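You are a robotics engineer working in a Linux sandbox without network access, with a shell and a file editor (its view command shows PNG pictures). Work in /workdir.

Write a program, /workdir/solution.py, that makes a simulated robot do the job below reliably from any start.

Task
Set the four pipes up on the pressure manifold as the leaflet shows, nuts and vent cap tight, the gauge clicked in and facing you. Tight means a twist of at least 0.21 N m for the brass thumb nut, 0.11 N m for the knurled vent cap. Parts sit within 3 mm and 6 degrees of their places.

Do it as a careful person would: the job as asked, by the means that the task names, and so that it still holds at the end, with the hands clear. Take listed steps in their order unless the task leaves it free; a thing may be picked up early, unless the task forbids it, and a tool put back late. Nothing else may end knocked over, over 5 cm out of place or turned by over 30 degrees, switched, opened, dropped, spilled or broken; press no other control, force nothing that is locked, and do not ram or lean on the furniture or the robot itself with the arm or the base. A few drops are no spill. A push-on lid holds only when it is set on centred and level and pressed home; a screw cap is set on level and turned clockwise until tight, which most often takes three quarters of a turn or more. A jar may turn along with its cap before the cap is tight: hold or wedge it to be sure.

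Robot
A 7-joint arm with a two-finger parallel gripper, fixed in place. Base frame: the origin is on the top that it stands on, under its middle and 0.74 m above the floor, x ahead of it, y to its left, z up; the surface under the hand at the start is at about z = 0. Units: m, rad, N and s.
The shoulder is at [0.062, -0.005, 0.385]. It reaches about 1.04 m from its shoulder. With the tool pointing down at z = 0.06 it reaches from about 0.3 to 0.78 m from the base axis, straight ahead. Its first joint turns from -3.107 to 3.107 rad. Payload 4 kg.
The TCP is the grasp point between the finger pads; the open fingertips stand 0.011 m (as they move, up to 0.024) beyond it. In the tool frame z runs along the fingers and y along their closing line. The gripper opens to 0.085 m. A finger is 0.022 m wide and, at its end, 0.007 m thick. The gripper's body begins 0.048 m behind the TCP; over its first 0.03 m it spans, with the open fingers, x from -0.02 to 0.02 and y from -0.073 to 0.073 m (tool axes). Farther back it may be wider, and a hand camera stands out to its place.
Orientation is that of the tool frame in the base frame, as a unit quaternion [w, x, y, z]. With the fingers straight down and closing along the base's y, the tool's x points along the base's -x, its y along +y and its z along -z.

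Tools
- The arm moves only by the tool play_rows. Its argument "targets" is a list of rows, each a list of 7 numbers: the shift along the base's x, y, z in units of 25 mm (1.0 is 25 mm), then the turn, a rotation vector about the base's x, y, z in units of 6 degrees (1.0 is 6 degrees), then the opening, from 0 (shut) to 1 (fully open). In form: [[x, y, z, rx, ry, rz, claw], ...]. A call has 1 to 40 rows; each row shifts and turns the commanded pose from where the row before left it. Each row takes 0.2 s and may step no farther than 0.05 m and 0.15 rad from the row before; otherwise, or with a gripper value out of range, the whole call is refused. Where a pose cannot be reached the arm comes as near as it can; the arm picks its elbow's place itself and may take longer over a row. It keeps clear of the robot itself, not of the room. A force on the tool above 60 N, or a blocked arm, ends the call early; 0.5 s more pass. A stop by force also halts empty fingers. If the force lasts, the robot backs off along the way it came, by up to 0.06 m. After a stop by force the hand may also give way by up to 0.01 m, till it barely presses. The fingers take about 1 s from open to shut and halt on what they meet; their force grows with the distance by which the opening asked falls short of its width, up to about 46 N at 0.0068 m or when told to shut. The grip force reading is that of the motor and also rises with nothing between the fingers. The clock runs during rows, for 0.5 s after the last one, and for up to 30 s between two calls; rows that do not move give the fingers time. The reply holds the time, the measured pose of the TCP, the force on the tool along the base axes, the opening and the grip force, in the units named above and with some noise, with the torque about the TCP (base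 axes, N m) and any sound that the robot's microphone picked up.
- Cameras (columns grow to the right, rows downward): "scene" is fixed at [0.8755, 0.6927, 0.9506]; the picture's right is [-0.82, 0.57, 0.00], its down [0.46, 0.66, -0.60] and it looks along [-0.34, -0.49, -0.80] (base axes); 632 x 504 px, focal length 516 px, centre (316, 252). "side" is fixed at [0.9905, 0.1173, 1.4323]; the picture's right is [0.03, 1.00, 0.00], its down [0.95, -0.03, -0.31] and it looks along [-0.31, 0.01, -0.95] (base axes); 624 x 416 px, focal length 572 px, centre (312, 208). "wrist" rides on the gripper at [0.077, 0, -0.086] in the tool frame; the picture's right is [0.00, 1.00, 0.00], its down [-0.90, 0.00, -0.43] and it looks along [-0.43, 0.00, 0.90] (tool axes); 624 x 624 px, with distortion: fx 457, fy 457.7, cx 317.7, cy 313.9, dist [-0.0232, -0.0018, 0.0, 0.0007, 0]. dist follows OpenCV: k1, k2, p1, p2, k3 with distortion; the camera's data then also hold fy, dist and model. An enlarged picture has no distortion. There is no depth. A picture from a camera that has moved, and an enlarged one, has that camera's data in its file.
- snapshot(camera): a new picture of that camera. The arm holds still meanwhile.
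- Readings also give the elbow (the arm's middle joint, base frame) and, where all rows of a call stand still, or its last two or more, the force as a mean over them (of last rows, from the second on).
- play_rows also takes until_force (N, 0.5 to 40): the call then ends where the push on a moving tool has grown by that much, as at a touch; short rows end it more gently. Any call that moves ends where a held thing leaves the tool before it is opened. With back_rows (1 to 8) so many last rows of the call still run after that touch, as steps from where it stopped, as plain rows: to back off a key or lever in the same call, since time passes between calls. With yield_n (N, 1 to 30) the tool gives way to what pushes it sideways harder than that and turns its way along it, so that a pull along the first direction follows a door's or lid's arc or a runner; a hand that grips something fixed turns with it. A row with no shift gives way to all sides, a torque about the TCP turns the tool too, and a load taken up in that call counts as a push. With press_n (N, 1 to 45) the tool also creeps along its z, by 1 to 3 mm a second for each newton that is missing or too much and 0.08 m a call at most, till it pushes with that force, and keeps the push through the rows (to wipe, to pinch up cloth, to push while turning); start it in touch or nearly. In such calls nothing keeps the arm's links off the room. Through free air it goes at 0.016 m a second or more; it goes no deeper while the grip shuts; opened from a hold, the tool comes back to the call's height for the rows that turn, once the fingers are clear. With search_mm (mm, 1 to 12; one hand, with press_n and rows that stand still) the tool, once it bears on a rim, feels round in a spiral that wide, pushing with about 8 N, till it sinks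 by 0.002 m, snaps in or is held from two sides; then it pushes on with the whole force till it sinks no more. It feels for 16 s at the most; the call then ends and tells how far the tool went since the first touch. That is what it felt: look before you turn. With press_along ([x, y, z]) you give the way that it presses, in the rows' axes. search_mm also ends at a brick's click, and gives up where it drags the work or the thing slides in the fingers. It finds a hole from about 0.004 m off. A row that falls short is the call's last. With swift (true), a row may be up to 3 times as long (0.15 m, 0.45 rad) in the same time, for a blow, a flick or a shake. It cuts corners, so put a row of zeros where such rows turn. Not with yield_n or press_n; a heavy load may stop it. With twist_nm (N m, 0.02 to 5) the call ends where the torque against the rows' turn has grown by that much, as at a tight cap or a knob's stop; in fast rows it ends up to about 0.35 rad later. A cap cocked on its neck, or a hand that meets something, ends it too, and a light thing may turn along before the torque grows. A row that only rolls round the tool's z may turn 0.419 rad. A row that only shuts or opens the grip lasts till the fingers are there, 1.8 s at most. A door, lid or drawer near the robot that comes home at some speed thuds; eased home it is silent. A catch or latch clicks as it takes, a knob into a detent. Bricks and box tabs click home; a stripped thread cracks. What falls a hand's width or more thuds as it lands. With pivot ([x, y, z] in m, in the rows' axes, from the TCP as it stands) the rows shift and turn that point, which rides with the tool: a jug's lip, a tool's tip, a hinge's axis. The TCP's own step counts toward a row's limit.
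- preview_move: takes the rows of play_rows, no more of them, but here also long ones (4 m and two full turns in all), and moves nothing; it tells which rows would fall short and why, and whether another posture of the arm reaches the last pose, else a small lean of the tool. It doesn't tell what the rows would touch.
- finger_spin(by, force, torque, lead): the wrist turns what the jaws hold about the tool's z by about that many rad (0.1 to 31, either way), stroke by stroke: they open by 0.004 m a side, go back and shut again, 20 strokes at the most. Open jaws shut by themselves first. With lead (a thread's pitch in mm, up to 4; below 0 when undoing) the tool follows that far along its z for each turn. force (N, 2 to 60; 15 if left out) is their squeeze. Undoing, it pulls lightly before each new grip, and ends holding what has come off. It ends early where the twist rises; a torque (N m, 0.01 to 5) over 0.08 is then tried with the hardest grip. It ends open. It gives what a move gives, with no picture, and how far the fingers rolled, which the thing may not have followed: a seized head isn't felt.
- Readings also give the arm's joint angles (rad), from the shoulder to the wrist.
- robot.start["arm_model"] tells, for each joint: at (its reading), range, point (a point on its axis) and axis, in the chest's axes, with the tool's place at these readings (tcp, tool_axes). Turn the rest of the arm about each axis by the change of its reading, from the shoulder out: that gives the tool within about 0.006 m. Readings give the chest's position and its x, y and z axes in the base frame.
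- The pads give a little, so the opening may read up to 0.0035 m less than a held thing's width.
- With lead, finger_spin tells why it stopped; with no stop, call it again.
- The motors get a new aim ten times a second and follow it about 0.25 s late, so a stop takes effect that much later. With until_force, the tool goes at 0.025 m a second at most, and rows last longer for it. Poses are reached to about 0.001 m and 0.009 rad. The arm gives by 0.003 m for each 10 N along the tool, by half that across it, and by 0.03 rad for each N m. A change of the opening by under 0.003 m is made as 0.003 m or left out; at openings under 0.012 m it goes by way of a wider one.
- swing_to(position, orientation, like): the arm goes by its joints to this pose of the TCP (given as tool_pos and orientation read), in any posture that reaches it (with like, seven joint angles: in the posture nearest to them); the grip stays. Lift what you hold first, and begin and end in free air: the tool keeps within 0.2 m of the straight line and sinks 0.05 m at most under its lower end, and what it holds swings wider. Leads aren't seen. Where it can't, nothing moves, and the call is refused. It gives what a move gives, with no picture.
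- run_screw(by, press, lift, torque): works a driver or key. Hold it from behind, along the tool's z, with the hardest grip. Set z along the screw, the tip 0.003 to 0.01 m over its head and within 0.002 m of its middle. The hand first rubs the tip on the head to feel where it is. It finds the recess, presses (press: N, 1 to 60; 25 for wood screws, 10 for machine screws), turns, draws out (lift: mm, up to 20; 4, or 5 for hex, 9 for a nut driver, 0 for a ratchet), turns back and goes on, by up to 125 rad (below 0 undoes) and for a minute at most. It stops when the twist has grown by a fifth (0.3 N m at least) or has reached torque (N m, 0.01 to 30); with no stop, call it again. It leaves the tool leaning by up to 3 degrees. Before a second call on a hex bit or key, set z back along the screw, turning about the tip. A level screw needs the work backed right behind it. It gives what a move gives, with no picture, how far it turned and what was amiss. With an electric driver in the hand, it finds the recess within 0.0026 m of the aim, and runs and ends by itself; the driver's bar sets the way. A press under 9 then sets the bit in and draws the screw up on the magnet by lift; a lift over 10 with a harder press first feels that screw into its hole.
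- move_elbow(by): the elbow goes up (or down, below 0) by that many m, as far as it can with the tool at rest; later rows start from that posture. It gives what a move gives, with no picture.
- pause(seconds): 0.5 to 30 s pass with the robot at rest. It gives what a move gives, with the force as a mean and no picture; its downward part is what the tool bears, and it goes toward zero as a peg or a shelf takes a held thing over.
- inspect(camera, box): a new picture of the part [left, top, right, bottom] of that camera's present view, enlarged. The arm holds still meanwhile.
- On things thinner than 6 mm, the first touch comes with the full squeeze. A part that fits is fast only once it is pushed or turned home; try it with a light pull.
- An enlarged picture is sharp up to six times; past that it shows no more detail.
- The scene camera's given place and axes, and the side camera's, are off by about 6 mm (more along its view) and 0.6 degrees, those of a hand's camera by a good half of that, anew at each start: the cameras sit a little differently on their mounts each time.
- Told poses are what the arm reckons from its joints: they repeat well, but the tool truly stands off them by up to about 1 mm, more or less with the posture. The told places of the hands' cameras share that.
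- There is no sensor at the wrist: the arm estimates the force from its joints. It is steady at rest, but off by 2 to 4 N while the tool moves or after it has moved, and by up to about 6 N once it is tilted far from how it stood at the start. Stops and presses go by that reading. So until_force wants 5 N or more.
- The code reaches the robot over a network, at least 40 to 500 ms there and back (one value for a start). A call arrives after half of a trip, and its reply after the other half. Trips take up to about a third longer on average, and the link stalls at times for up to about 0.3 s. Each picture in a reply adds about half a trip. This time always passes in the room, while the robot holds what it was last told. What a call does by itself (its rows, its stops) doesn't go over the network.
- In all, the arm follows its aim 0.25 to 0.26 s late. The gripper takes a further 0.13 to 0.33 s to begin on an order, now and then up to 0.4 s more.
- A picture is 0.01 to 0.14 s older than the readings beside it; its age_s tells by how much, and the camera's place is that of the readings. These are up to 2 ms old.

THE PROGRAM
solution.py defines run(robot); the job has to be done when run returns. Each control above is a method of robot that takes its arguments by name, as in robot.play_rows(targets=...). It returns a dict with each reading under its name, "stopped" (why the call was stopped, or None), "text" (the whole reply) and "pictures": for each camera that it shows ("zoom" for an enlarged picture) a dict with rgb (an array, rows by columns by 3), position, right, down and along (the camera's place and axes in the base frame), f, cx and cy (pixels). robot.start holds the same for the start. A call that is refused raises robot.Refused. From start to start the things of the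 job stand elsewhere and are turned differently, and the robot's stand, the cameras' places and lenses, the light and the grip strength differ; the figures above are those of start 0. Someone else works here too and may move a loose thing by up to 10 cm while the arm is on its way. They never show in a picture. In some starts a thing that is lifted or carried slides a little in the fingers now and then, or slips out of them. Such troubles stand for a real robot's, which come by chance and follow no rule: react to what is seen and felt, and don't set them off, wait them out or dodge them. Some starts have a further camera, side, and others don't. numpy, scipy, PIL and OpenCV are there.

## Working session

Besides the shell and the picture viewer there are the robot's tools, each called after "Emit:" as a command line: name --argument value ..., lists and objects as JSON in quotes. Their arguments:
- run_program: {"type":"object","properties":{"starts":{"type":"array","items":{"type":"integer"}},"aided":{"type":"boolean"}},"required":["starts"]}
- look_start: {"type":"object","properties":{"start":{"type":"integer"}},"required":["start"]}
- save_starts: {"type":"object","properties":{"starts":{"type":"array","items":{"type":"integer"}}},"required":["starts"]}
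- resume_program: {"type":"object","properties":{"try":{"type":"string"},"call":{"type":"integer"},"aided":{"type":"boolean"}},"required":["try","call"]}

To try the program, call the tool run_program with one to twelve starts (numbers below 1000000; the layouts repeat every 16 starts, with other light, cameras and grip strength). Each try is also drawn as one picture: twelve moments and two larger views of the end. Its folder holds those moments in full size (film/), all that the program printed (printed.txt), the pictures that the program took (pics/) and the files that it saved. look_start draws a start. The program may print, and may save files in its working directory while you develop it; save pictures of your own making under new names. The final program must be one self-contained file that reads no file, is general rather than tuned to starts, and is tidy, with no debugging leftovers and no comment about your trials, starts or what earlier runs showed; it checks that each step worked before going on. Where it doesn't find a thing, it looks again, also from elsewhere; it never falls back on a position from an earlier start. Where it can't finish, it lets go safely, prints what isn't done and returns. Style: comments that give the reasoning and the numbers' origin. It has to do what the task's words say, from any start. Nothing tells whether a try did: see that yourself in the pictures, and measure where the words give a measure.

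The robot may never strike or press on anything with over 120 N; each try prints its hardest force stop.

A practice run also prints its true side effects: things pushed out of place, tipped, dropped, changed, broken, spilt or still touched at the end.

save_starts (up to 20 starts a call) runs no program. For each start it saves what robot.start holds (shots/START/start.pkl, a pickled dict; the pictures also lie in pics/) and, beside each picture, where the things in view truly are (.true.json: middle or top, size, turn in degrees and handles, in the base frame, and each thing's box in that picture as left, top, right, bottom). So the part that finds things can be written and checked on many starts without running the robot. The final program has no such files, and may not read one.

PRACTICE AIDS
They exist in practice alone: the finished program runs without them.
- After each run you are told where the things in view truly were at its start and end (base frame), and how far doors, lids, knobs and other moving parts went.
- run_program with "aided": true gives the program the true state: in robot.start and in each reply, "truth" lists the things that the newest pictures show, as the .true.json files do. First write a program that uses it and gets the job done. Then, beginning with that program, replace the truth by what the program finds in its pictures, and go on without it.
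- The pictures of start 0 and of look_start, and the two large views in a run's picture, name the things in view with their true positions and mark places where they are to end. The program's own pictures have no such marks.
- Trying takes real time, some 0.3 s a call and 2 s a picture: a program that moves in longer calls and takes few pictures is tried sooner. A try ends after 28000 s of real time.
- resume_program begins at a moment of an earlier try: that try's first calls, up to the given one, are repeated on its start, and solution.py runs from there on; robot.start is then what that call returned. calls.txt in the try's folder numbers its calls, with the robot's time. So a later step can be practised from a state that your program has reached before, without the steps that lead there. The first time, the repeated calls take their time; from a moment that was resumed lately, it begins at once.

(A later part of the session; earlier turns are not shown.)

```bash
cd /workdir; cat src/70_job.py
```

```text
# ---------------------------------------------------------------------------
# The job
# ---------------------------------------------------------------------------

# For each kind, in mm: the height of its place over the table; how far over that it
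# comes to rest, to be pressed or screwed down; and how far over that it begins to enter.
Seat = collections.namedtuple("Seat", "height rest entry")
SEATS = {"gasket": Seat(20, 23, 0), "stopper": Seat(102, 0, 12), "yoke": Seat(128, 0, 26), "nut": Seat(138, 8.5, 7.5),
         "cap": Seat(29.5, 3, 8.5), "gauge": Seat(24, 1.5, 12.5), **{pipe: Seat(24, 0, 16) for pipe in PIPES}}
# For a press from above: the height of the part's top, how far past that the fingertips
# aim (the arm gives 0.3 mm for each newton), their opening, and the force that ends it.
PRESSES = {"gasket": (3.5 * MM, MM, 0.029, BUMP), "stopper": (26 * MM, 12 * MM, 0.014, 35),
           "gauge": (71 * MM, 8 * MM, 0.014, LANDED)}
YAWS = np.radians(np.arange(0, 360, 10))


class Step:
    """A step of the leaflet: a kind of part, its place on the manifold, and the part once it is chosen."""

    def __init__(self, name, kind, at):
        self.name, self.kind, self.place = name, kind, at @ spot(0, 0, SEATS[kind].height)
        self.part = None
        self.fastened = kind not in ("nut", "cap", "gauge")
        self.setbacks = 0

    def done(self):
        return self.part is not None and self.part.seated


def leaflet_steps(order):
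    steps = [Step(f"{kind} on port {k + 1}", kind, PORTS[k])
             for row in (["gasket"] * 4, order, ["stopper"] * 4) for k, kind in enumerate(row)]
    return steps + [Step("yoke", "yoke", spot(0, 24)), Step("left nut", "nut", STUDS[0]),
                    Step("right nut, and both nuts tight", "nut", STUDS[1]),
                    Step("vent cap", "cap", VENT), Step("gauge", "gauge", SOCKET)]


class Job(Hands):
    def __init__(self, robot):
        super().__init__(robot)
        self.steps = []

    def goal(self, place):
        return self.one("manifold").at @ place

    def nearest(self, part, place):
        """Of the poses in which a part fills its place, the one most like its own."""
        return min(self.goal(place) @ symmetries(part.kind), key=lambda at: np.square(at - part.at)[:3, :3].sum())

    def offset(self, part, place):
        """How a part stands to its place: off to the side, over it, and turned."""
        twin = self.nearest(part, place)
        way, spin = part.centre() - apply(twin, part.middle), turn_of(twin[:3, :3].T @ part.at[:3, :3])
        return np.hypot(*way[:2]), way[2], np.linalg.norm(spin if part.kind in OBLONG else spin[:2])

    def sits(self, part, place):
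        """Within the task's 3 mm and 6 degrees, less what the pictures may be off by."""
        aside, over, turned = self.offset(part, place)
        return np.hypot(aside, over) < 2.5 * MM and turned < np.radians(4.5)

    def is_on(self, part, place):
        """Whether a gasket, a stopper or the gauge needs only a press, or a nut or the cap only turns."""
        aside, over, turned = self.offset(part, place)
        most = {"gasket": 0.75, "stopper": 0.15, "nut": 0.15, "cap": 0.15, "gauge": 0.07}.get(part.kind, 0)
        highest = 11 if part.kind == "stopper" else SEATS[part.kind].rest + 3
        return aside < 4.5 * MM and -6 * MM < over < highest * MM and turned < most

    # -- Putting in -----------------------------------------------------------

    def way_to(self, place, like=None):
        """The Way in which to let go of the held part at its place; if it can be, with the hand turned as in `like`."""
        kind, goal = self.held.kind, self.goal(place)
        terrain = Terrain(self.things, goal[:3, 3])
        # The fingertip in a gasket's bore has to stay over the port, however deep it dips.
        for more in range(-2, 5) if kind == "gasket" else (0,):
            access = Access(kind, inverse(self.held.at)[None], raised(goal, (SEATS[kind].rest + more) * MM), terrain, like=like)
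            if np.isfinite(access.costs[0]):
                return access.way(0)
        self.set_aside()
        raise Trouble(f"the {kind} needs a new grip")

    def align(self, place):
        """Brings the held part just over its place. Returns the Way in which to let go of it."""
        arm, manifold, entry = self.arm, self.one("manifold"), SEATS[self.held.kind].entry * MM
        way = self.way_to(place)
        for _ in range(4):
            self.hover(way.at, entry + 0.013)
            if self.track(manifold, [self.snap()]) < 0.3:
                self.find_again(manifold)
            way = self.way_to(place, way)
            if np.linalg.norm(raised(way.tool, entry + 0.013) - arm.aim) < 0.1:
                arm.line(raised(way.tool, entry + 4 * MM))
                arm.settle(raised(way.tool, entry + 4 * MM), 0.4 * MM)
                return way
        raise Trouble(f"the {self.held.kind} won't line up with its place")

    def put_in(self, step):
        """Lowers the held part into its place as far as it goes, and lets go."""
        way = self.align(step.place)
        self.arm.heard = ""
        if step.kind == "gasket":
            # A fingertip fills part of its bore, so it is let fall from just over the port.
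            self.check(self.arm.line(way.tool))
        else:
            # A stopper that has entered its pipe may stick. Drawn out again, it would take the pipe along.
            self.lower(way.tool, 3 * MM, 9.5 * MM if step.kind == "stopper" else 2.5 * MM)
        if step.kind in ("stopper", "gauge"):
            self.arm.line(raised(way.tool, -0.008), 0.002, until_force=18)
        step.fastened = "snap" in self.arm.heard if step.kind == "gauge" else step.kind not in THREADS
        self.let_go(way.opening)

    def sight(self, part, place):
        """A part under the hand, as a picture shows it on the axis of its place. None if it isn't there."""
        twin = self.nearest(part, place)
        view, others = self.snap(part.placed(twin)), self.without(part)
        loose = np.array([MM, MM, 2 * MM, 0.03, 0.03, 0.05])
        heights = np.arange(0, SEATS[part.kind].rest + 2, 3) * MM if part.kind in THREADS else [0]
        seen = max((fit(part.placed(raised(twin, z)), [view], others, loose, (3,) + FINE) for z in heights), key=lambda seen: seen.support)
        return seen if shows(seen.support, likeness(seen, [view], others)) else None

    def confirm(self, part, place):
        seen = self.sight(part, place)
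        if not seen or not self.sits(seen, place):
            raise Trouble(f"the {part.kind} doesn't seem to sit in its place")

    def come_over(self, part, place, tools, opening):
        """Goes over the first of some tool poses for a part in its place.
        Returns them, corrected by where the manifold shows from there."""
        manifold = self.one("manifold")
        before = manifold.at
        self.travel(raised(tools[0], 0.04), opening)
        self.arm.settle(raised(tools[0], 0.04), MM)
        self.track(manifold, [self.snap()])
        part.move(self.goal(place))
        return manifold.at @ inverse(before) @ tools

    def press(self, part, place, costs=0):
        """Presses a part down with both fingertips. `costs` are for the headings
        in YAWS of their closing line. Returns the heading that it took."""
        arm, goal = self.arm, self.goal(place)
        top, past, opening, force = PRESSES[part.kind]
        terrain = Terrain(self.without(part), goal[:3, 3])
        tools = np.array([pose(goal[:3, 3] + UP * (top + tip(opening)), turn(UP * (yaw + np.pi / 2)) @ DOWN) for yaw in YAWS])
        # A port leaves the fingers just 2 mm, so the rest of the room is judged with wider ones.
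        best = np.argmin(costs + terrain.strain(tools) + terrain.cramp(tools, opening + 0.016))
        tool = self.come_over(part, place, tools[[best]], opening)[0]
        arm.line(raised(tool, 0.021))
        arm.settle(raised(tool, 0.021))
        touched = arm.line(raised(tool, -past), 0.002, until_force=force)
        if touched and part.kind == "gauge":
            self.bear_down()
        # A gasket that clings to the fingertips for a moment ends the move early.
        if arm.line(raised(tool, 0.05), 0.008):
            arm.line(raised(tool, 0.05), 0.008)
        return YAWS[best]

    def bear_down(self):
        """Pushes harder and harder, till a snap is heard. A push fit takes up to 45 N. Since the
        force may read high, the last push goes on to the arm's own stop at 60 N."""
        arm = self.arm
        for force in (25, 35, 45):
            if "snap" not in arm.heard:
                arm.follow([arm.aim] * 15, press_n=force, press_along=[0, 0, -1])
                arm.aim = arm.tool
        if "snap" not in arm.heard:
            arm.line(raised(arm.aim, -0.04), MM)

    def click(self, step):
        """The gauge slides in the fingers from 30 N on, so it is pressed home from above, with the fingertips astride its case."""
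        self.arm.heard = ""
        self.press(step.part, step.place, 20 * np.sin(YAWS - heading(self.goal(step.place)[:3, 0])) ** 2)
        step.fastened = "snap" in self.arm.heard
        if not step.fastened:
            raise Trouble("the gauge doesn't click in")

    # -- Gaskets ----------------------------------------------------------------

    def push(self, gasket, push):
        """Takes one pad along a path that was planned for the gasket's known place."""
        arm, centre = self.arm, gasket.centre()
        self.travel(raised(push.tools[0], 0.035), push.opening)
        arm.settle(raised(push.tools[0], 0.035), MM)
        self.look_again(gasket)
        *path, end = shifted(push.tools, gasket.centre() - centre)
        self.check(arm.line(path[0], 0.004, until_force=BUMP))
        arm.settle(path[0], 0.4 * MM)
        gasket.move(push.landing)
        rows = [row for a, b in zip(path, path[1:]) for row in blend(a, b, MM)]
        self.check(arm.follow(rows + blend(path[-1], end, 0.003)))
        arm.line(raised(end, 0.03))

    def flick(self, gasket):
        """Pushes a gasket off its peg."""
        for attempt in range(5):
            ways = flicks(gasket, self.without(gasket))
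            if ways:
                self.push(gasket, ways[min(attempt, len(ways) - 1)])
            elif slope(gasket)[0] > 0.2:
                return
            else:
                self.make_room(gasket)
            self.examine(gasket)
            if not on_peg(gasket):
                return
        raise Trouble("the gasket stays on its peg")

    def hanging(self, gasket, place):
        """Measures a gasket that is round its port, from the hand over it."""
        goal, others = self.goal(place), self.without(gasket)
        view = self.snap(gasket.placed(raised(goal, 0.01)))
        guesses = [gasket.placed(goal @ pose(UP * z * MM, turn(UP * yaw) @ turn((tilt, 0, 0))))
                   for z, tilt in ((0, 0), (6, 0), (13, 0.25), (15, 0.55), (21, 0)) for yaw in YAWS[::4 if tilt else len(YAWS)]]
        guesses.sort(key=lambda guess: -likeness(guess, [view], others))
        loose = np.array([MM, MM, 5 * MM, 0.3, 0.3, 0.3])
        seen = max((fit(guess, [view], others, loose, (3,) + FINE) for guess in guesses[:4]), key=lambda seen: seen.support)
        gasket.move(seen.at)
        if seen.support < 0.55 or not self.is_on(gasket, place):
            raise Trouble("the gasket isn't round its port")

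    def seat_gasket(self, gasket, place):
        """A gasket that falls onto its port mostly hangs there aslant. The fingertips, astride the
        port, take it down, best if one meets its high side first. Where it jams, they try crosswise.
        Past 27 degrees its high side lies over the port, and a press would tip it off."""
        tried = np.zeros(len(YAWS))
        for _ in range(6):
            self.hanging(gasket, place)
            if self.sits(gasket, place):
                return
            steep = self.offset(gasket, place)[2] > np.radians(27)
            ways = steep and rightings(gasket, raised(self.goal(place), 0.021), self.without(gasket))
            if ways:
                self.push(gasket, ways[0])
            else:
                yaw = self.press(gasket, place, tried + np.sin(YAWS - heading(gasket.at[:3, 2])) ** 2)
                tried += 1.5 * np.cos(YAWS - yaw) ** 2
        raise Trouble("the gasket won't go down")

    # -- Threads ----------------------------------------------------------------

    def screw(self, step, home):
        """Turns a nut or the cap till it is tight, or if not `home`, down to a millimetre over its seat."""
        arm, part, place = self.arm, step.part, step.place
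        opening, tight = width_of(part.kind) + 9 * MM, 0
        tools = stroke(part.placed(self.goal(place)), self.without(part), opening)
        for twist in TWISTS:
            tools = self.come_over(part, place, tools, opening)
            seen = self.sight(part, place)
            if not seen:
                self.look_at(part, place)
                if not self.is_on(part, place):
                    raise Trouble(f"the {part.kind} isn't on its thread")
                seen = part.placed(part.at)
                tools = stroke(part.placed(self.goal(place)), self.without(part), opening)
                tools = self.come_over(part, place, tools, opening)
            part.move(seen.at)
            over = self.offset(part, place)[1]
            # One that feels tight but looks high has to feel so a second time.
            if tight > (over > MM) if home else over < 1.6 * MM:
                return
            if over < -2.2 * MM:
                raise Trouble(f"the {part.kind} goes down past its seat")
            arm.line(raised(tools[0], 0.022))
            self.check(arm.line(tools[0], 0.004, until_force=BUMP))
            rows_a_metre = 2 * np.pi / STROKE_STEP / THREADS[part.kind]
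            if home:
                tight += self.tighten(part, tools[:41], opening, twist, (over + 1.5 * MM) * rows_a_metre)
            else:
                rows = int((over - MM) * rows_a_metre)
                while rows > 1 and self.wring(part, tools[:rows + 1], opening, TWISTS[0], 2) is None:
                    rows -= len(tools) - 1
            arm.line(raised(arm.aim, 0.04), 0.008)
        raise Trouble(f"the {part.kind} turns without going down")

    def tighten(self, part, tools, opening, twist, rows):
        """Strokes of about so many rows in all. Returns whether the part is tight: it then
        stops the hand three times running, within the 0.45 rad that the pads may give."""
        stalls, strokes = 0, max(rows, 0) / len(tools) + 2
        while stalls < 3 and (stalls or strokes > 0):
            turned = self.wring(part, tools, opening, twist, 1)
            stalls = stalls + 1 if turned is not None and turned < 0.45 else 0
            strokes -= 1
        return stalls == 3

    def wring(self, part, tools, opening, twist, pace):
        """One stroke, by `pace` of the tool poses in a row: back to the first one, grip, turn and let go.
        Returns the angle after which the twist stopped it, or None if it didn't."""
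        arm, pitch = self.arm, THREADS[part.kind]

        def turned_from(tool, to):
            return (heading(tool[:3, 1]) - heading(to[:3, 1]) + 0.5) % (2 * np.pi) - 0.5

        swing, axis = turned_from(tools[0], arm.aim), pose(part.at[:3, 3])
        back = [axis @ flat_pose(0, 0, 0, yaw) @ inverse(axis) @ tools[0] for yaw in np.linspace(-swing, 0, int(abs(swing) / 0.135) + 2)]
        self.check(arm.follow(back + back[-1:]))
        arm.settle(tools[0], 0.8 * MM)
        arm.grip(0)
        if not self.grips(part):
            arm.grip(opening)
            raise Trouble(f"the {part.kind} isn't between the fingers")
        start = arm.tool
        rows = [raised(tool, -k * STROKE_STEP / (2 * np.pi) * pitch) for k, tool in enumerate(tools)]
        stopped = arm.follow(rows[pace::pace], twist_nm=twist)
        turned = turned_from(start, arm.tool)
        arm.grip(opening)
        if stopped and "torque" not in stopped:
            self.check(stopped)
        return turned if stopped else None

    def fasten(self, step):
        """A nut that is tightened alone tips the yoke, so both are run down first."""
        alike = [other for other in self.steps if other.kind == step.kind]
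        if step.kind == "nut":
            self.screw(step, home=False)
        if all(other is step or other.done() for other in alike):
            for other in alike:
                self.screw(other, home=True)
        step.fastened = True

    # -- One step, and all of them ------------------------------------------------

    def choose(self, kind):
        """The loose part of a kind that has most room round it."""
        parts = [part for part in self.all(kind) if all(part is not step.part for step in self.steps)]
        if not parts:
            parts = [self.seek(kind, self.things)]
            self.things += parts
        tall = np.vstack([thing.corners() for thing in self.things if thing.kind in PARTS or thing.kind == "leaflet"])
        return min(parts, key=lambda part: (np.hypot(*(tall - part.centre())[:, :2].T) < 0.06).sum())

    def look_at(self, part, place):
        """Examines a part. One that was last known over its place may be anywhere on its way in."""
        goal, seat, also = self.goal(place), SEATS[part.kind], []
        if self.offset(part, place)[0] < 0.02:
            also = [part.at] + [raised(goal, z * MM) for z in np.arange(0, seat.rest + seat.entry + 1, 4)]
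            part.move(raised(goal, seat.rest * MM / 2))
        self.examine(part, also)

    def assemble(self, step):
        """Does one step, going on from wherever an earlier try has left its part. Returns whether it had to touch that."""
        kind, place = step.kind, step.place
        # A part that fails again in the same grip may not sit in the fingers as it seems to.
        if self.held and (self.held is not step.part or step.setbacks % 2 == 0):
            self.set_aside()
        part = step.part = step.part or self.choose(kind)
        if not self.held:
            self.look_at(part, place)
            if step.fastened and self.sits(part, place):
                return False
            if not self.is_on(part, place):
                if kind == "gasket" and on_peg(part) and not bears(self.one("manifold"), part):
                    self.flick(part)
                self.fetch(part, raised(self.goal(place), SEATS[kind].rest * MM))
        if self.held:
            self.put_in(step)
        elif kind == "stopper":
            self.press(part, place)
        if kind == "gasket":
            self.seat_gasket(part, place)
        elif kind in THREADS:
            self.fasten(step)
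        elif not step.fastened:
            self.click(step)
        if kind != "gasket":
            self.confirm(part, place)
        return True

    def review(self):
        """Looks the manifold over. A part that has left its place has to be put in anew."""
        manifold = self.one("manifold")
        wide, _ = self.views_of(manifold, 2, 0.33, False)
        if self.track(manifold, wide, (30, 20, 12, 8, 4, 2.5)) < 0.25:
            return self.find_again(manifold)
        for step in reversed(self.steps):
            # A gasket can't leave its port, nor another part before what lies over it.
            if step.done() and step.kind != "gasket":
                part, others = step.part, self.without(step.part)
                covered = np.isfinite(first_met([other for other in others if other.seated], part.centre(), UP[None])[0][0])
                part.seated = covered or likeness(part, wide, others, unseen=1) > 0.15

    def work(self):
        """Does the steps in their order, and looks the work over after each setback and at the end."""
        unsure = False
        while unsure or self.undone():
            step = (self.undone() or self.steps[-1:])[0]
            try:
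                if unsure and not self.held:
                    self.review()
                    unsure = False
                else:
                    touched = self.assemble(step)
                    step.part.move(self.nearest(step.part, step.place))
                    step.part.seated = True
                    unsure = unsure or (touched and not self.undone())
            except Trouble as trouble:
                step.setbacks += 5 if isinstance(trouble, Lost) else 1
                if step.setbacks > 9:
                    raise
                print(f"{step.name}: {trouble}; trying again.")
                self.recover()
                unsure = any(other.done() for other in self.steps)

    def undone(self):
        return [step for step in self.steps if not step.done()]

    def prepare(self):
        """Finds the things and reads the leaflet."""
        for last in (False, False, True):
            try:
                self.survey()
                self.steps = leaflet_steps(self.read_leaflet())
                return
            except Trouble as trouble:
                if last:
                    raise
                print(f"Looking round: {trouble}; trying again.")
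                self.recover()

    def withdraw(self):
        """Puts down whatever the hand holds, and takes it well clear."""
        for _ in range(3):
            try:
                if self.held:
                    self.set_aside()
            except Trouble:
                self.recover()
        # Where no clearing can be reached, the part is left on whatever is under it.
        if self.held and self.arm.line(raised(self.arm.aim, -self.arm.aim[2, 3]), 0.005, until_force=LANDED):
            self.let_go(min(self.arm.width + 0.014, FULL_OPEN))
        self.arm.line(raised(self.arm.aim, max(SURVEY_HEIGHT - self.arm.aim[2, 3], 0)))


def run(robot):
    job = Job(robot)
    try:
        job.prepare()
        job.work()
        print("The manifold is set up.")
    except Trouble as trouble:
        undone = [step.name for step in job.undone()] if job.steps else ["every step"]
        print(f"Giving up: {trouble}. Not done: {'; '.join(undone + ['the last look'])}.")
    job.withdraw()
```

```bash
cd /workdir; cat src/47_grips.py src/48_plans.py src/60_hands.py
```

```text
# ---------------------------------------------------------------------------
# Choosing grips
# ---------------------------------------------------------------------------

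# For each kind, in mm: its width between the pads; the stretch of its side that
# the pads bear on; and how far the fingertips may reach past that stretch's
# middle. Last comes the most that the hand may lean against the part's axis.
HOLDS = {"stopper": (36, (12, 25), (6, 2.5), 180), "nut": (29.6, (6, 15), (4.5, 2), 180),
         "cap": (27.4, (1, 17), (6, 2), 180), "gauge": (48, (-10, 8), (7, 2), 180), "yoke": (34, (0, 10), (4, 1.5), 15)}
HOLDS.update({pipe: (32, (54, 90), (12, 6), 90) for pipe in PIPES})
# A gasket is taken by its wall, since it squashes out of a grip from outside.
WALL = 5.7 * MM
# The gap left at each pad on the way in or out, and what a narrow one costs.
GAPS = {7 * MM: 0.0, 4 * MM: 0.15, 2.5 * MM: 0.4}


def width_of(kind):
    return WALL if kind == "gasket" else HOLDS[kind][0] * MM


def wall_grips():
    """Only a corner of the pads dips into a gasket: the whole 22 mm would wedge in its bore and stay there."""
    grips, costs = [], []
    for lean, side, (depth, cost) in itertools.product(np.radians((-45, -30, 30, 45)), (-1, 1), ((4.5, 0), (2.2, 0.6))):
        rot = turn((0, lean, 0)) @ DOWN
        # The line along which the pad cuts the gasket's top is centred on the wall.
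        corner = np.array([depth / np.tan(2 * lean), side * 15.5, 3 - depth]) * MM
        grips.append(pose(corner - rot @ (np.sign(lean) * 11 * MM, 0, tip(WALL)), rot))
        # With a lean over 0 the camera sees the gasket at a graze, and judges its place less well.
        costs.append(cost + 0.25 * (lean > 0))
    return np.array(grips), np.array(costs)


@functools.lru_cache(None)
def grips_of(kind):
    """The ways to hold a kind, as tool poses in its frame, and a cost for each."""
    if kind == "gasket":
        return wall_grips()
    width, (low, high), depths, most = HOLDS[kind]
    grips, costs = [], []
    for lean, aside, depth in itertools.product(range(-165, 181, 15), (0, -5, 5), depths):
        rot = turn((0, np.radians(lean), 0)) @ DOWN
        # The grip is the better, the longer the line of contact that lies on the pad.
        line = np.outer(np.linspace(low - high, high - low, 40) / 2, rot[2]) + (aside, 0, -depth)
        contact = (high - low) * ((np.abs(line[:, 0]) < 10) & (line[:, 2] < -0.5)).mean()
        if abs(lean) <= most and contact > 5:
            grips.append(pose(MM * UP * (low + high) / 2 + rot @ (-aside * MM, 0, depth * MM - tip(width * MM)), rot))
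            costs.append(0.6 * ramp(contact, min(0.9 * (high - low), 25), 4) + 0.02 * abs(aside))
    if kind == "gauge":
        # Its case is a drum with its back up, and any diameter clear of the stem will do.
        yaws = [(side + by, abs(by) / 200) for side in (-90, 90) for by in range(-45, 46, 15)]
        grips = [CASE @ pose(rot=DOWN) @ flat_pose(0, 0, 0, np.radians(yaw)) @ grip for yaw, _ in yaws for grip in grips]
        # Seen edge on, the case hides both its dial and its stem.
        costs = [cost + more for _, more in yaws for cost in costs]
        costs += 0.5 * ramp(np.abs(unit((inverse(CASE) @ grips @ LENS)[:, :3, 3])[:, 2]), 0.55, 0.4)
    return np.array(grips), np.array(costs)


@functools.lru_cache(None)
def symmetries(kind):
    """The turns that leave a kind looking the same."""
    yaws = {"gauge": [0], "yoke": [0, 180]}.get(kind, range(0, 360, 10))
    flips = [np.eye(4)]
    if kind in PIPES or kind == "gasket":
        flips.append(pose(2 * Thing(kind, np.eye(4)).middle, DOWN))
    return np.array([flat_pose(0, 0, 0, np.radians(yaw)) @ flip for yaw in yaws for flip in flips])


def way_in(tools):
    """The direction from which the fingers slide over a part: from above, along the pads."""
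    closing = tools[..., :3, 1]
    return unit(UP - closing * closing[..., 2:])


# A way to have the hand on a thing: the thing's pose, the tool's, and the opening on the way in or out.
Way = collections.namedtuple("Way", "at tool opening")


class Access:
    """For each grip of a kind, the best way to have it on a thing at one pose, and its cost."""

    def __init__(self, kind, grips, at, terrain, gaps=GAPS, like=None):
        self.twins = at @ symmetries(kind)
        self.tools = self.twins[None] @ grips[:, None]
        rises, slants = self.tools[..., 2, 2], np.abs(self.tools[..., 2, 1])
        some = np.nonzero((rises < -0.4) & (slants < 0.52))
        tools = self.tools[some]
        # The arm has to reach it at the height of travel, too.
        strain = terrain.strain(tools) + 0.3 * posture(raised(tools, 0.13))[2]
        strain += 0.5 * np.arccos(np.clip(-rises[some], -1, 1)) ** 2 + 3 * slants[some] ** 2
        if like:
            strain += np.minimum(10 * np.linalg.norm(tools[:, :3, :3] - like.tool[:3, :3], axis=(1, 2)), 2)
        some, tools, strain = tuple(index[strain < 9] for index in some), tools[strain < 9], strain[strain < 9]
        openings = {width_of(kind) + 2 * gap: gaps[gap] for gap in gaps}
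        self.openings = list(openings)
        costs = np.full((*rises.shape, len(openings)), np.inf)
        before = shifted(tools, 0.03 * way_in(tools))
        for k, opening in enumerate(openings):
            costs[(*some, k)] = strain + openings[opening] + np.maximum(terrain.cramp(tools, opening), terrain.cramp(before, opening))
        self.best = costs.reshape(len(grips), -1).argmin(axis=1)
        self.costs = costs.min(axis=(1, 2))

    def way(self, grip):
        twin, opening = divmod(self.best[grip], len(self.openings))
        return Way(self.twins[twin], self.tools[grip, twin], self.openings[opening])
# ---------------------------------------------------------------------------
# Planning: from where a part lies to its place, putting it down on the way if need be
# ---------------------------------------------------------------------------

# The tilts (degrees) at which a part stays put when it is set down for a new grip.
STATION_TILTS = {"stopper": (0, 61), "nut": (0, 90), "cap": (0, 90), "gauge": (90,)}
# What it costs to put a part down and take it anew.
REGRIP = 0.6
WIDE_GAP = {7 * MM: 0.0}


def clearings(thing, others, table, count=2):
    """Level, free places within easy reach, as x, y and height. `table` holds
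    points known to lie on the table, so all between them does, too."""
    terrain = Terrain(others)
    xy = terrain.low + terrain.step * np.moveaxis(np.indices(terrain.heights.shape), 0, -1)
    on_table = np.zeros(terrain.heights.shape, np.uint8)
    cv2.fillConvexPoly(on_table, cv2.convexHull(np.int32((table - terrain.low)[:, ::-1] / terrain.step)), 1)

    def distance(free):
        return ndimage.distance_transform_edt(free) * terrain.step

    level = np.maximum(*(distance((np.abs(terrain.heights - floor) < 2 * MM) & (on_table > 0)) for floor in (0, TRAY_TOP)))
    merit = (3 * np.minimum(level, thing.radius + 0.035) + np.minimum(distance(terrain.heights < 0.035), 0.12)
             + 0.5 * np.minimum(distance(terrain.heights < 0.16), 0.2) - 0.1 * np.linalg.norm(xy - thing.centre()[:2], axis=2)
             - np.maximum(np.abs(np.linalg.norm(xy - SHOULDER[:2], axis=2) - 0.5), 0.06))
    merit[level < thing.radius + 0.008] = -np.inf
    found = []
    while len(found) < count and np.isfinite(merit.max()):
        best = np.unravel_index(merit.argmax(), merit.shape)
        found.append((*xy[best], TRAY_TOP * (terrain.heights[best] > 4 * MM)))
        merit[np.linalg.norm(xy - xy[best], axis=2) < 0.15] = -np.inf
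    return found


def stations(thing, grips, others, table, drop=0.0):
    """Poses in which the thing may be set down, or let fall by `drop`, each as an Access."""
    found = []
    for x, y, floor in clearings(thing, others, table):
        terrain = Terrain(others, np.array([x, y]))
        for tilt in STATION_TILTS.get(thing.kind, (0,)):
            for yaw in range(0, 360, 30) if tilt or thing.kind in OBLONG else (0,):
                rot = turn(UP * np.radians(yaw)) @ turn((np.radians(tilt), 0, 0))
                found.append(Access(thing.kind, grips, resting(thing, rot, x, y, floor + drop).at, terrain, WIDE_GAP))
    if thing.kind == "gauge":
        # It stands upright only in the holder on the tray, with its hexagon on the rim.
        for tray in (other for other in others if other.kind == "yoke tray"):
            terrain = Terrain(others, (tray.at @ HOLDER)[:3, 3])
            found += [Access("gauge", grips, tray.at @ HOLDER @ flat_pose(0, 0, 12 * MM, np.radians(yaw)), terrain, WIDE_GAP)
                      for yaw in range(0, 360, 30)]
    return found


def plan(thing, goal, others, table):
    """The first move on the cheapest way to the goal, or without one to any station: the Way to
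    take the thing, the Way to leave it, and whether that is at the goal. None if there is no way."""
    grips, grip_costs = grips_of(thing.kind)
    taking = Access(thing.kind, grips, thing.at, Terrain(others, thing.centre()))
    first = taking.costs + grip_costs
    # For each grip: what the rest of the way costs once the thing is held in it, and where it goes next.
    to_go, ends, end = np.full(len(grips), np.inf), np.full(len(grips), None), None
    if goal is not None:
        ends[:] = end = Access(thing.kind, grips, goal, Terrain(others, goal[:3, 3]))
        # A part goes into its place best with the hand in line with it.
        to_go = end.costs + 1.5 * np.arccos(np.clip(-grips[:, 2, 2], -1, 1)) ** 2
    if (first + to_go).min() >= first.min() + (to_go + grip_costs).min() + REGRIP:
        for stop in stations(thing, grips, others, table) * 3:
            via = stop.costs + (REGRIP + (stop.costs + grip_costs + to_go).min() if end else 0)
            ends[via < to_go] = stop
            to_go = np.minimum(via, to_go)
    grip = (first + to_go).argmin()
    return (taking.way(grip), ends[grip].way(grip), ends[grip] is end) if np.isfinite(first + to_go)[grip] else None
# ---------------------------------------------------------------------------
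# Handling: taking parts, and setting them down
# ---------------------------------------------------------------------------

# How far (m and rad, along the tool's axes) a part may sit from where it was gripped.
# The pads keep it square to their closing line, but meet up to 1.5 mm off the middle.
IN_HAND = np.array([2.5 * MM, 2 * MM, 2.5 * MM, 0.02, 0.15, 0.02])
# A force at which a part that is being set down has landed.
LANDED = 7


class Hands(Bench):
    def grips(self, thing):
        """Whether the fingers are shut on the thing. The pads give, so its width reads up to 3.5 mm low."""
        return -3.7 * MM < self.arm.width - width_of(thing.kind) < 2.5 * MM

    def look_again(self, thing):
        """A last look at a thing under the hand, from a posture that shares its errors with the grip."""
        seen = fit(thing, [self.snap(thing)], self.without(thing), np.array([MM, MM, 0.3 * MM, 0.01, 0.01, 0.01]), FINE)
        if seen.support < 0.4:
            raise Trouble(f"the {thing.kind} is no longer where it was")
        thing.move(seen.at)

    def pick(self, thing, way):
        """Grips a thing that has just been examined, and lifts it clear."""
        arm, grip = self.arm, inverse(way.at) @ way.tool
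        back = 0.03 * way_in(way.tool)
        thing.move(way.at)
        self.travel(shifted(way.tool, back + 0.01 * UP), way.opening)
        arm.settle(shifted(way.tool, back + 0.01 * UP), MM)
        self.look_again(thing)
        tool = thing.at @ grip
        arm.line(shifted(tool, back))
        arm.settle(shifted(tool, back))
        self.check(arm.line(tool, 0.003, until_force=BUMP))
        arm.settle(tool, 0.8 * MM)
        if thing.kind == "gasket" and slope(thing)[0] < 0.1:
            # Lying flat, it slips under fingertips that don't rest on the ground. The arm's give keeps that under 8 N.
            arm.line(raised(tool, -2.5 * MM), MM)
        arm.grip(0)
        if not self.grips(thing):
            arm.grip(way.opening)
            raise Trouble(f"the fingers missed the {thing.kind}")
        self.things.remove(thing)
        self.held = thing
        at = inverse(arm.tool) @ thing.at
        thing.move(self.squared(thing.placed(at)))
        self.check(arm.line(shifted(tool, back), 0.006))
        self.look_in_hand()

    @staticmethod
    def squared(thing):
        """The pose in the tool's frame that the shutting pads give to a thing."""
        gauge = thing.kind == "gauge"
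        axis, middle = thing.at[:3, 1 if gauge else 2], apply(thing.at, UP * 0.048 if gauge else thing.middle)
        rot = turn_onto(axis, axis * (1, 0, 1)) @ thing.at[:3, :3]
        if thing.kind == "yoke":
            rot = turn_onto(rot[:, 0], rot[:, 0] * (1, 0, 1)) @ rot
        aside = np.sign(middle[1]) * (18.5 * MM - WALL / 2) if thing.kind == "gasket" else 0
        return pose((middle[0], aside, middle[2]), rot) @ pose(-apply(inverse(thing.at), middle))

    def look_in_hand(self):
        """Measures how the held thing sits in the fingers, where it may have slid."""
        thing, tool = self.in_hand(), self.arm.tool
        if not self.grips(thing):
            raise Trouble(f"the {thing.kind} has left the fingers")
        view, axes = self.snap(thing, 0.01), tool[:3, :3]
        seen = fit(thing, [view], (), IN_HAND, FINE, axes)
        if seen.support < 0.65:
            pivot = tool @ pose(UP * (tip(self.arm.width) - 0.008))
            guesses = [thing.placed(pivot @ pose(np.array([x, 0, z]) * MM, turn((0, lean, 0))) @ inverse(pivot) @ thing.at)
                       for x, z, lean in itertools.product((-5, 0, 5), (-4, 0, 4, 9), (-0.25, 0, 0.25))]
            guesses.sort(key=lambda guess: -likeness(guess, [view]))
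            fits = [fit(guess, [view], (), IN_HAND, (4, 2.5) + FINE, axes) for guess in guesses[:5]]
            seen = max([seen] + fits, key=lambda each: each.support + 0.05 * (each is seen))
        if thing.kind == "gauge":
            seen = self.rolled([thing, seen], view)
        self.held.support = seen.support
        if seen.support > 0.4:
            self.held.move(inverse(tool) @ seen.at)

    def rolled(self, guesses, view):
        """The gauge's round case may roll between the pads. Only its stem and the marks on its dial show that."""
        facing, closing = guesses[0].at[:3, 1], self.arm.tool[:3, 1]
        axes, loose = np.c_[facing, closing, np.cross(facing, closing)], IN_HAND + (0, 0, 0, 0.1, 0, 0)
        fits = [(fit(guess.placed(guess.at @ CASE @ flat_pose(0, 0, 0, roll) @ inverse(CASE)), [view], (), loose, FINE, axes), roll)
                for guess in guesses for roll in np.arange(-3, 4) * 0.1]
        # Where both are hidden, all rolls fit alike.
        return max(fits, key=lambda each: each[0].support + 0.06 * (each[1] == 0))[0]

    def hover(self, at, height):
        """Carries the held thing to a height over a pose and makes sure of the grip. Returns the tool pose for that pose."""
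        self.travel(raised(at @ inverse(self.held.at), height))
        self.look_in_hand()
        return at @ inverse(self.held.at)

    def let_go(self, opening, rise=0.04):
        """Opens the fingers and draws them off. Returns the thing, as it was left."""
        arm, thing = self.arm, self.held
        thing.move(self.in_hand().at)
        self.things.append(thing)
        self.held = None
        arm.aim = arm.tool
        arm.grip(opening)
        back = shifted(arm.aim, 0.03 * way_in(arm.aim))
        arm.follow(blend(arm.aim, back, 0.006) + blend(back, raised(back, rise - 0.03), 0.02))
        return thing

    def lower(self, tool, past, short=2.5 * MM):
        """Lowers the held thing till it lands, which may be `past` a tool pose or `short` of it.
        Where it lands on a rim instead, it feels round for the hole."""
        arm = self.arm
        arm.line(raised(tool, -past), 0.002, until_force=LANDED)
        if arm.tool[2, 3] > tool[2, 3] + 4 * MM and self.grips(self.held):
            arm.follow([arm.aim] * 3, press_n=10, search_mm=4, press_along=[0, 0, -1])
            arm.aim = arm.tool
            if arm.tool[2, 3] > tool[2, 3] + short:
                raise Trouble(f"the {self.held.kind} met something on its way down")
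        if not self.grips(self.held):
            raise Trouble(f"the {self.held.kind} has left the fingers")

    def put_down(self, way):
        """Sets the held thing down at a station."""
        arm, entry = self.arm, STEM * (self.held.kind == "gauge" and tilt_of(way.at) < 0.1)
        tool = self.hover(way.at, entry + 0.015)
        if entry:
            tray = self.one("yoke tray")
            before = tray.at
            self.track(tray, [self.snap(), self.snap(self.held.placed(way.at), 0.02)])
            tool = tray.at @ inverse(before) @ tool
        arm.line(raised(tool, entry + 4 * MM))
        arm.settle(raised(tool, entry + 4 * MM))
        self.lower(tool, 0.7 * MM)
        self.let_go(way.opening)

    def set_aside(self):
        """Gets rid of the held thing, in whatever grip it is. Where the fingertips stand out below it, it has to fall a little."""
        for drop in np.array([0, 4, 10]) * MM:
            stops = stations(self.held, inverse(self.held.at)[None], self.things, self.table, drop)
            best = min(stops, key=lambda stop: stop.costs[0], default=None)
            if best and np.isfinite(best.costs[0]):
                return self.put_down(best.way(0))
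        # In this grip it can't stand, so it is laid down just as the upright hand holds it.
        for x, y, floor in clearings(self.held, self.things, self.table, 1):
            tool = from_polar([*to_polar(flat_pose(x, y, 0))[:2], 0.2, 0, 0, 0])
            self.travel(tool)
            self.arm.line(raised(tool, floor - 0.2), 0.005, until_force=LANDED)
            return self.let_go(min(self.arm.width + 0.014, FULL_OPEN))
        raise Trouble(f"there is nowhere to put the {self.held.kind}")

    def make_room(self, thing):
        """Moves the nearest loose part that can be gripped away from a thing that can't."""
        def gap(other):
            return cKDTree(other.corners()).query(thing.corners())[0].min()

        for other in sorted((other for other in self.without(thing) if other.kind in PARTS), key=gap):
            if gap(other) < 0.08 and not other.seated and other.kind != "gasket":
                self.examine(other)
                move = plan(other, None, self.without(other), self.table)
                if move:
                    self.pick(other, move[0])
                    return self.put_down(move[1])
        raise Trouble(f"there is no room to grip the {thing.kind}")

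    def fetch(self, thing, goal):
        """Takes a thing that has just been examined in a grip that suits its goal."""
        for _ in range(5):
            move = plan(thing, goal, self.without(thing), self.table)
            if move:
                take, leave, at_goal = move
                self.pick(thing, take)
                if at_goal:
                    return
                self.put_down(leave)
            else:
                self.make_room(thing)
            self.examine(thing)
        raise Trouble(f"the {thing.kind} won't come into a grip that suits")

    def recover(self):
        """After trouble: backs off upward, and takes note of a part that has left the fingers."""
        arm = self.arm
        arm.aim = arm.tool
        if self.held and not self.grips(self.held):
            thing, self.held = self.held, None
            fallen = thing.placed(arm.tool @ thing.at)
            thing.move(resting(thing, fallen.at[:3, :3], *fallen.centre()[:2], 0).at)
            self.things.append(thing)
        arm.line(raised(arm.aim, 0.04), 0.008, until_force=40)
```

```bash
cd /workdir; cat src/50_bench.py
```

```text
# ---------------------------------------------------------------------------
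# The bench: what is where, and getting about over it
# ---------------------------------------------------------------------------

PARTS = {"yoke": 1, "gauge": 1, **{pipe: 1 for pipe in PIPES}, "stopper": 4, "nut": 2, "gasket": 4, "cap": 1}
# The leaflet, the tallest thing, ends at 0.27 m.
SURVEY_HEIGHT = 0.36
# A pipe on a tray ends at 0.1 m; passing over that clears one that was moved unseen, too.
TRAVEL_FLOOR = 0.12
# The other parts end below 0.05 m. Once the pipes are up, a part is carried no higher than need be.
CARRY_FLOOR = 0.07
# The stages of a fit (mm) for a thing whose place is known to a millimetre or two.
FINE = (1.8, 1.2, 0.8, 0.6, 0.6)
# A force that surely is a touch: the arm's estimate is off by up to 6 N in motion.
BUMP = 12


class Bench:
    def __init__(self, robot):
        self.arm = Arm(robot)
        self.things = []
        self.held = None  # a Thing, posed in the tool's frame
        self.table = None  # points known to lie on the table
        self.correction = np.eye(4)
        self.whole = View(robot.start["pictures"]["wrist"], self.arm.tool, self.arm.width)

    def all(self, kind):
        return [thing for thing in self.things if thing.kind == kind]

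    def one(self, kind):
        return self.all(kind)[0]

    def without(self, *some):
        return [thing for thing in self.things if thing not in some]

    def in_hand(self):
        """The held thing, posed in the base frame."""
        return self.held.placed(self.arm.tool @ self.held.at)

    def outline(self, width):
        """Points all over the hand and what it holds, in the tool's frame."""
        points = hand_points(round(width, 3))
        if self.held:
            points = np.vstack([points] + [apply(self.held.at, solid.edges(np.ones(3))[0]) for solid in self.held.solids])
        return points

    # -- Moving ---------------------------------------------------------------

    def route(self, to, floor):
        """Rows that swing the hand round to a pose, or to a point over it, rising over what is in the way."""
        a, b = self.arm.polar(), to_polar(to)
        stride = 0.025 if self.held else 0.04
        way = np.linalg.norm([b[0] - a[0], (b[1] - a[1]) * max(a[0], b[0]), b[2] - a[2]])
        turning = abs(b[1] - a[1] + b[5] - a[5]) + np.linalg.norm(b[3:5] - a[3:5])
        shares = np.linspace(0, 1, int(max(way / stride, turning / 0.125)) + 2)
        path = [from_polar(a + (b - a) * share) for share in shares]
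        terrain = Terrain(self.things)
        points = self.outline(self.arm.width)
        rises = np.array([terrain.shortfall(tool, points, floor) for tool in path])
        # The arm cuts corners by about a row, so each rise holds for the next rows too.
        rises = np.maximum(ndimage.maximum_filter1d(rises, 3), 0)
        rises = (rises - 0.7 * stride * np.abs(np.subtract.outer(*[np.arange(len(path))] * 2))).max(axis=1)
        path = [raised(tool, rise) for tool, rise in zip(path, rises)]
        rows = blend(self.arm.aim, path[0], stride) + path[:1]
        for start, end in zip(path, path[1:]):
            rows += blend(start, end, 0.049, 0.14)
        return rows + path[-1:]

    def travel(self, to, opening=None, floor=TRAVEL_FLOOR):
        """Goes to a pose by way of free air, and feels its way down the last stretch."""
        if self.arm.wound() and np.linalg.norm(to - self.arm.aim) > 0.2:
            self.unwind()
        if self.held and all(thing.seated for thing in self.things if thing.kind in PIPES):
            floor = CARRY_FLOOR
        rows = self.route(to, floor)
        if not self.arm.reaches(rows + [to]):
            self.arm.call("move_elbow", by=0.3)
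            if not self.arm.reaches(rows + [to]):
                raise Trouble("the arm doesn't reach")
        # Empty fingers change their opening, but only once they have risen.
        late = len(rows) if self.held or opening is None else len(rows) - min(len(rows) // 2, 6)
        self.check(self.arm.follow(rows, [self.arm.opening] * late + [opening] * (len(rows) - late)))
        self.arm.square_up()
        if self.arm.aim[2, 3] - to[2, 3] > 5 * MM:
            self.check(self.arm.line(to, until_force=BUMP))

    def unwind(self):
        """High up and nearly straight, the wrist can go back to its usual bend while the hand moves little."""
        _, azimuth, _, _, _, roll = self.arm.polar()
        self.arm.follow(self.route(from_polar([0.63, azimuth, 0.44, 0, -0.79, roll]), 0.3))
        if self.arm.wound():
            self.arm.swing([azimuth, 0.35, 0, 1.6, 0, 0.5, 0])

    @staticmethod
    def check(stopped):
        if stopped:
            raise Trouble(f"the arm stopped: {stopped}")

    # -- Taking pictures ------------------------------------------------------

    def snap(self, thing=None, margin=0.015):
        """The whole picture, or the part round a thing enlarged."""
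        low, side = np.zeros(2), self.whole.size.min()
        if thing:
            local = apply(inverse(self.arm.tool @ LENS @ self.correction), thing.centre())
            # Enlarging gains nothing beyond six times.
            side = int(np.clip(2 * (thing.radius + margin) * self.whole.f / local[2], side / 6, side))
            low = np.clip(self.whole.centre + self.whole.f * local[:2] / local[2] - side / 2, 0, self.whole.size - side)
        reply = self.arm.call("inspect", camera="wrist", box=[int(v) for v in (*low, *(low + side))])
        view = View(reply["pictures"]["zoom"], self.arm.tool, self.arm.width, self.whole.white if thing else None)
        if not thing:
            self.whole = view
        self.mount([view])
        return view

    def mount(self, views):
        """Applies the calibration, and masks the leaflet, whose drawings look like the parts."""
        for view in views:
            view.mount(self.correction, 0.014 if self.things else 0.03)
            for leaflet in self.all("leaflet"):
                view.hide(apply(leaflet.at, leaflet.solids[0].corners()), 0.01 * view.f)

    def viewpoints(self, thing, count, distance):
        """Tool poses that show the thing unhidden and from well apart, for little travel."""
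        centre, tools = thing.centre(), []
        for slant, azimuth, roll, far in itertools.product(
                (0.15, 0.45, 0.7), np.radians(np.arange(0, 360, 30)), np.radians(np.arange(-90, 91, 30)), (1, 1.25, 1.6)):
            along = turn(UP * azimuth) @ turn((0, slant, 0)) @ -UP
            camera = turn_onto(LENS[:3, 2] * (1, -1, -1), turn(-UP * (azimuth + roll)) @ along)
            rot = turn(UP * (azimuth + roll)) @ camera @ DOWN
            tools.append(pose(centre - far * distance * along - rot @ LENS[:3, 3], rot))
        tools, terrain = np.array(tools), Terrain(self.things)
        tools = tools[np.isfinite(terrain.strain(tools)) & (tools[:, 2, 2] < -0.6)]
        tools = tools[[terrain.shortfall(tool, self.outline(FULL_OPEN)[::3], TRAVEL_FLOOR) <= 0 for tool in tools]]
        if not len(tools):
            raise Trouble(f"there is no way to look at the {thing.kind}")
        eyes = tools[:, :3, :3] @ LENS[:3, 3] + tools[:, :3, 3]
        ways, spans = unit(eyes - centre), np.linalg.norm(eyes - centre, axis=1)
        corners = thing.corners()[::len(thing.hull) // 8 + 1]
        tall = [other for other in self.without(thing) if other.corners()[:, 2].max() > centre[2] + 0.01]
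        hidden = np.mean([np.isfinite(first_met(tall, corner, unit(eyes - corner))[0]) for corner in corners], axis=0)
        polars = np.array([to_polar(tool) for tool in tools])
        costs = 2 * hidden + 4 * spans + 0.4 * np.arccos(-tools[:, 2, 2]) + 0.5 * (ways[:, 2] > 0.95) + terrain.strain(tools)
        chosen, roll = [], self.arm.polar()[5]
        for _ in range(count):
            apart = np.arccos(np.clip(ways @ ways[chosen].T, -1, 1)).min(axis=1, initial=0.7)
            chosen.append(np.argmin(costs + 0.1 * np.abs(polars[:, 5] - roll) - 3 * apart))
            roll = polars[chosen[-1], 5]
        return tools[chosen]

    def views_of(self, thing, count=2, distance=0.25, zoom=True):
        """Whole pictures of the thing's place, and enlarged ones."""
        wide, close = [], []
        for tool in self.viewpoints(thing, count, distance):
            self.travel(tool, FULL_OPEN)
            wide.append(self.snap())
            if zoom:
                close.append(self.snap(thing))
        return wide, close

    def sweep(self, again=False):
        """Pictures nearly straight down, from two arcs round the robot. Leaning
        out by 0.445 rad sets the camera upright. A second sweep looks from elsewhere."""
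        azimuths = np.arange(-97.5, 98, 15) if again else np.arange(-90, 91, 15)
        if self.arm.polar()[1] > 0:
            azimuths = azimuths[::-1]
        near, far = ((0.5, -0.1), (0.72, -0.6)) if again else ((0.44, -0.25), (0.66, -0.445))
        views = []
        for (radius, lean), azimuth in [(near, a) for a in azimuths] + [(far, a) for a in azimuths[::-1]]:
            self.travel(from_polar([radius, np.radians(azimuth), SURVEY_HEIGHT, 0, lean, 0]), FULL_OPEN, 0.3)
            views.append(self.snap())
        return views

    @staticmethod
    def evidence(views, centre=None):
        if centre is not None:
            return Evidence(views, centre[:2] - 0.2, centre[:2] + 0.2)
        eyes = np.array([view.eye[:2] for view in views])
        return Evidence(views, eyes.min(axis=0) - 0.3, eyes.max(axis=0) + 0.3)

    # -- Knowing where things are -----------------------------------------------

    def survey(self):
        """Finds everything, and calibrates the camera."""
        self.arm.line(raised(self.arm.aim, max(SURVEY_HEIGHT - self.arm.aim[2, 3], 0)))
        self.arm.square_up()
        self.things, views = [], []
        for again in (False, True):
            views += self.sweep(again)
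            if len(self.things) < 2:
                evidence = self.evidence(views)
                self.things = find("manifold", 1, evidence, [], 0.3)
                self.things += find("leaflet", 1, evidence, self.things, 0.2)
                if len(self.things) < 2:
                    continue
                self.calibrate(views)
            self.mount(views)
            evidence = self.evidence(views)
            for kind, count in PARTS.items():
                self.things += find(kind, count - len(self.all(kind)), evidence, self.things, 0.5)
            if all(len(self.all(kind)) == count for kind, count in PARTS.items()):
                break
        if len(self.things) < 2:
            raise Trouble("the manifold or the leaflet is nowhere to be seen")
        self.find_trays(views)
        self.table = np.vstack([thing.corners()[:, :2] for thing in self.things])

    def calibrate(self, views):
        """Looks at the manifold with the hand rolled and leant in six ways."""
        manifold, near = self.one("manifold"), []
        terrain = Terrain(self.things)
        for roll, lean, height in ((-1.6, 0, 0.3), (-0.8, 0.2, 0.24), (0, -0.3, 0.22), (0.8, 0.2, 0.24), (1.6, 0, 0.3), (0, 0.1, 0.33)):
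            tool = from_polar([*to_polar(manifold.at)[:2], height, 0, lean, roll])
            camera = tool @ LENS
            aimed = camera[:3, 3] + camera[:3, 2] * (0.03 - camera[2, 3]) / camera[2, 2]
            tool = shifted(tool, (manifold.at[:3, 3] - aimed) * (1, 1, 0))
            tool = raised(tool, max(terrain.shortfall(tool, hand_points(FULL_OPEN), 0), 0))
            if np.isfinite(terrain.strain(tool[None])[0]):
                self.travel(tool)
                near.append(self.snap())
        fitted, self.correction = calibrate(near + best_views(views, manifold, 5), manifold, np.eye(4), (6, 4, 3, 2, 1.5, 1, 1, 0.7))
        manifold.move(fitted.at)

    def read_leaflet(self):
        """The pipes in the order of the ports."""
        leaflet = self.one("leaflet")
        wide, _ = self.views_of(Thing("drawing", leaflet.at, [Block((-15, 55, 1), (190, 95, 2), None, SHEET)]), 2, zoom=False)
        for view in wide:
            view.mount(self.correction)
        leaflet.move(fit(leaflet, wide, self.without(leaflet), STANDING).at)
        return read_order(leaflet, wide)

    def find_trays(self, views):
        """The trays are as grey as shadows are, so they are sought from what lies on their pegs."""
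        gaskets = np.array([gasket.centre() for gasket in self.all("gasket") if gasket.centre()[2] > 0.015])
        if len(gaskets) > 1:
            row = flat_pose(*gaskets.mean(axis=0), heading(np.linalg.svd(gaskets - gaskets.mean(axis=0))[2][0]))
            self.things.append(find_tray("gasket tray", row, 75, views, self.things))
        for yoke in self.all("yoke"):
            self.things.append(find_tray("yoke tray", yoke.at, -65, views, self.things))

    def track(self, base, views, slides=(10, 6, 4, 2.5)):
        """Follows the manifold or a tray, which slides at a touch of 2 N. The parts that
        are set up hide much of the manifold, so their edges count too. Returns the fit's support."""
        seated = [part for part in self.things if part.seated and bears(base, part)]
        body, others = base.laden(seated), self.without(base, *seated) + ([self.in_hand()] if self.held else [])
        loose = np.array([MM, MM, 1e-6, 1e-5, 1e-5, 0.003])
        fitted = fit(body, views, others, loose, FINE)
        if fitted.support < 0.6:
            slid = fit(body, views, others, slides[0] * loose, slides + FINE)
            # One picture is easily misread, so it has to speak the more clearly for a jump.
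            fitted = slid if slid.support > fitted.support + 0.15 / len(views) else fitted
        self.shift(base, fitted.at)
        return fitted.support

    def shift(self, thing, at):
        """What is on the manifold or a tray goes along with it."""
        riders = [other for other in self.things if other.kind in PARTS and thing.kind not in PARTS and bears(thing, other)]
        change = at @ inverse(thing.at)
        for other in [thing] + riders:
            other.move(change @ other.at)

    def measure(self, thing, wide, close, also):
        """Fits a loose thing to close views, from its last pose and those in `also`. Returns whether it is there."""
        others = self.without(thing)
        guesses = [thing] + [thing.placed(at) for at in also]
        if thing.kind in ("stopper", "nut", "cap", "gauge"):
            # From afar these look much the same either way up.
            flip = pose(thing.middle) @ pose(rot=turn(np.pi * (UP if thing.kind == "gauge" else np.array([1, 0, 0]))))
            guesses.append(thing.placed(thing.at @ flip @ pose(-thing.middle)))
        for attempt in range(2):
            fits = [fit(fit(guess, wide, others), close, others, reaches=FINE) for guess in guesses]
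            for each in fits:
                each.share = likeness(each, close, others)
            best = max(fits, key=lambda each: merit(each) - 0.5 * ramp(sunk(each, others), 2.5 * MM, 4.5 * MM))
            if attempt or (best.support > 0.6 and best.share > 0.5):
                break
            guesses = fits + find(thing.kind, 1, self.evidence(wide, thing.centre()), others)
        there = shows(best.support, best.share)
        if there:
            thing.move(raised(best.at, max(sunk(best, others), 0)))
        return there

    def find_near(self, thing):
        """Looks for a thing within 0.2 m of its last place. Returns whether it is there."""
        wide, _ = self.views_of(thing, 4, 0.36, False)
        found = find(thing.kind, 1, self.evidence(wide, thing.centre()), self.without(thing), 0.5)
        if found:
            self.shift(thing, found[0].at)
        return bool(found)

    def seek(self, kind, others):
        """Looks all over the table for one more thing of a kind."""
        for again in (False, True):
            for thing in find(kind, 1, self.evidence(self.sweep(again)), others, 0.5):
                return thing
        raise Lost(f"the {kind} is nowhere to be seen")

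    def find_again(self, thing):
        """The sweeps reach past the table's edges, so they aren't made with a part in the hand."""
        if not self.find_near(thing):
            if self.held:
                raise Trouble(f"the {thing.kind} isn't where it was")
            self.shift(thing, self.seek(thing.kind, self.without(thing)).at)

    def examine(self, thing, also=()):
        """Measures a loose thing from close by, and makes sure of its neighbours."""
        for _ in range(3):
            wide, close = self.views_of(thing)
            centre = thing.centre()
            for base in self.things:
                if base.kind in BASES and bears(base, thing, 0.04):
                    self.track(base, wide)
            there = self.measure(thing, wide, close, also)
            # One that has moved lay at the edge of the enlarged pictures.
            sharp = there and np.linalg.norm(thing.centre() - centre) < 0.015
            for other in self.without(thing):
                near = other.kind in PARTS and np.linalg.norm(other.centre() - centre) < 0.15
                if near and not (other.seated or other.missed) and likeness(other, wide, self.without(other), unseen=1) < 0.35:
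                    other.missed = not self.find_near(other)
            if sharp:
                return
            if not there:
                self.find_again(thing)
            also = ()
        raise Trouble(f"the {thing.kind} can't be made out")
```

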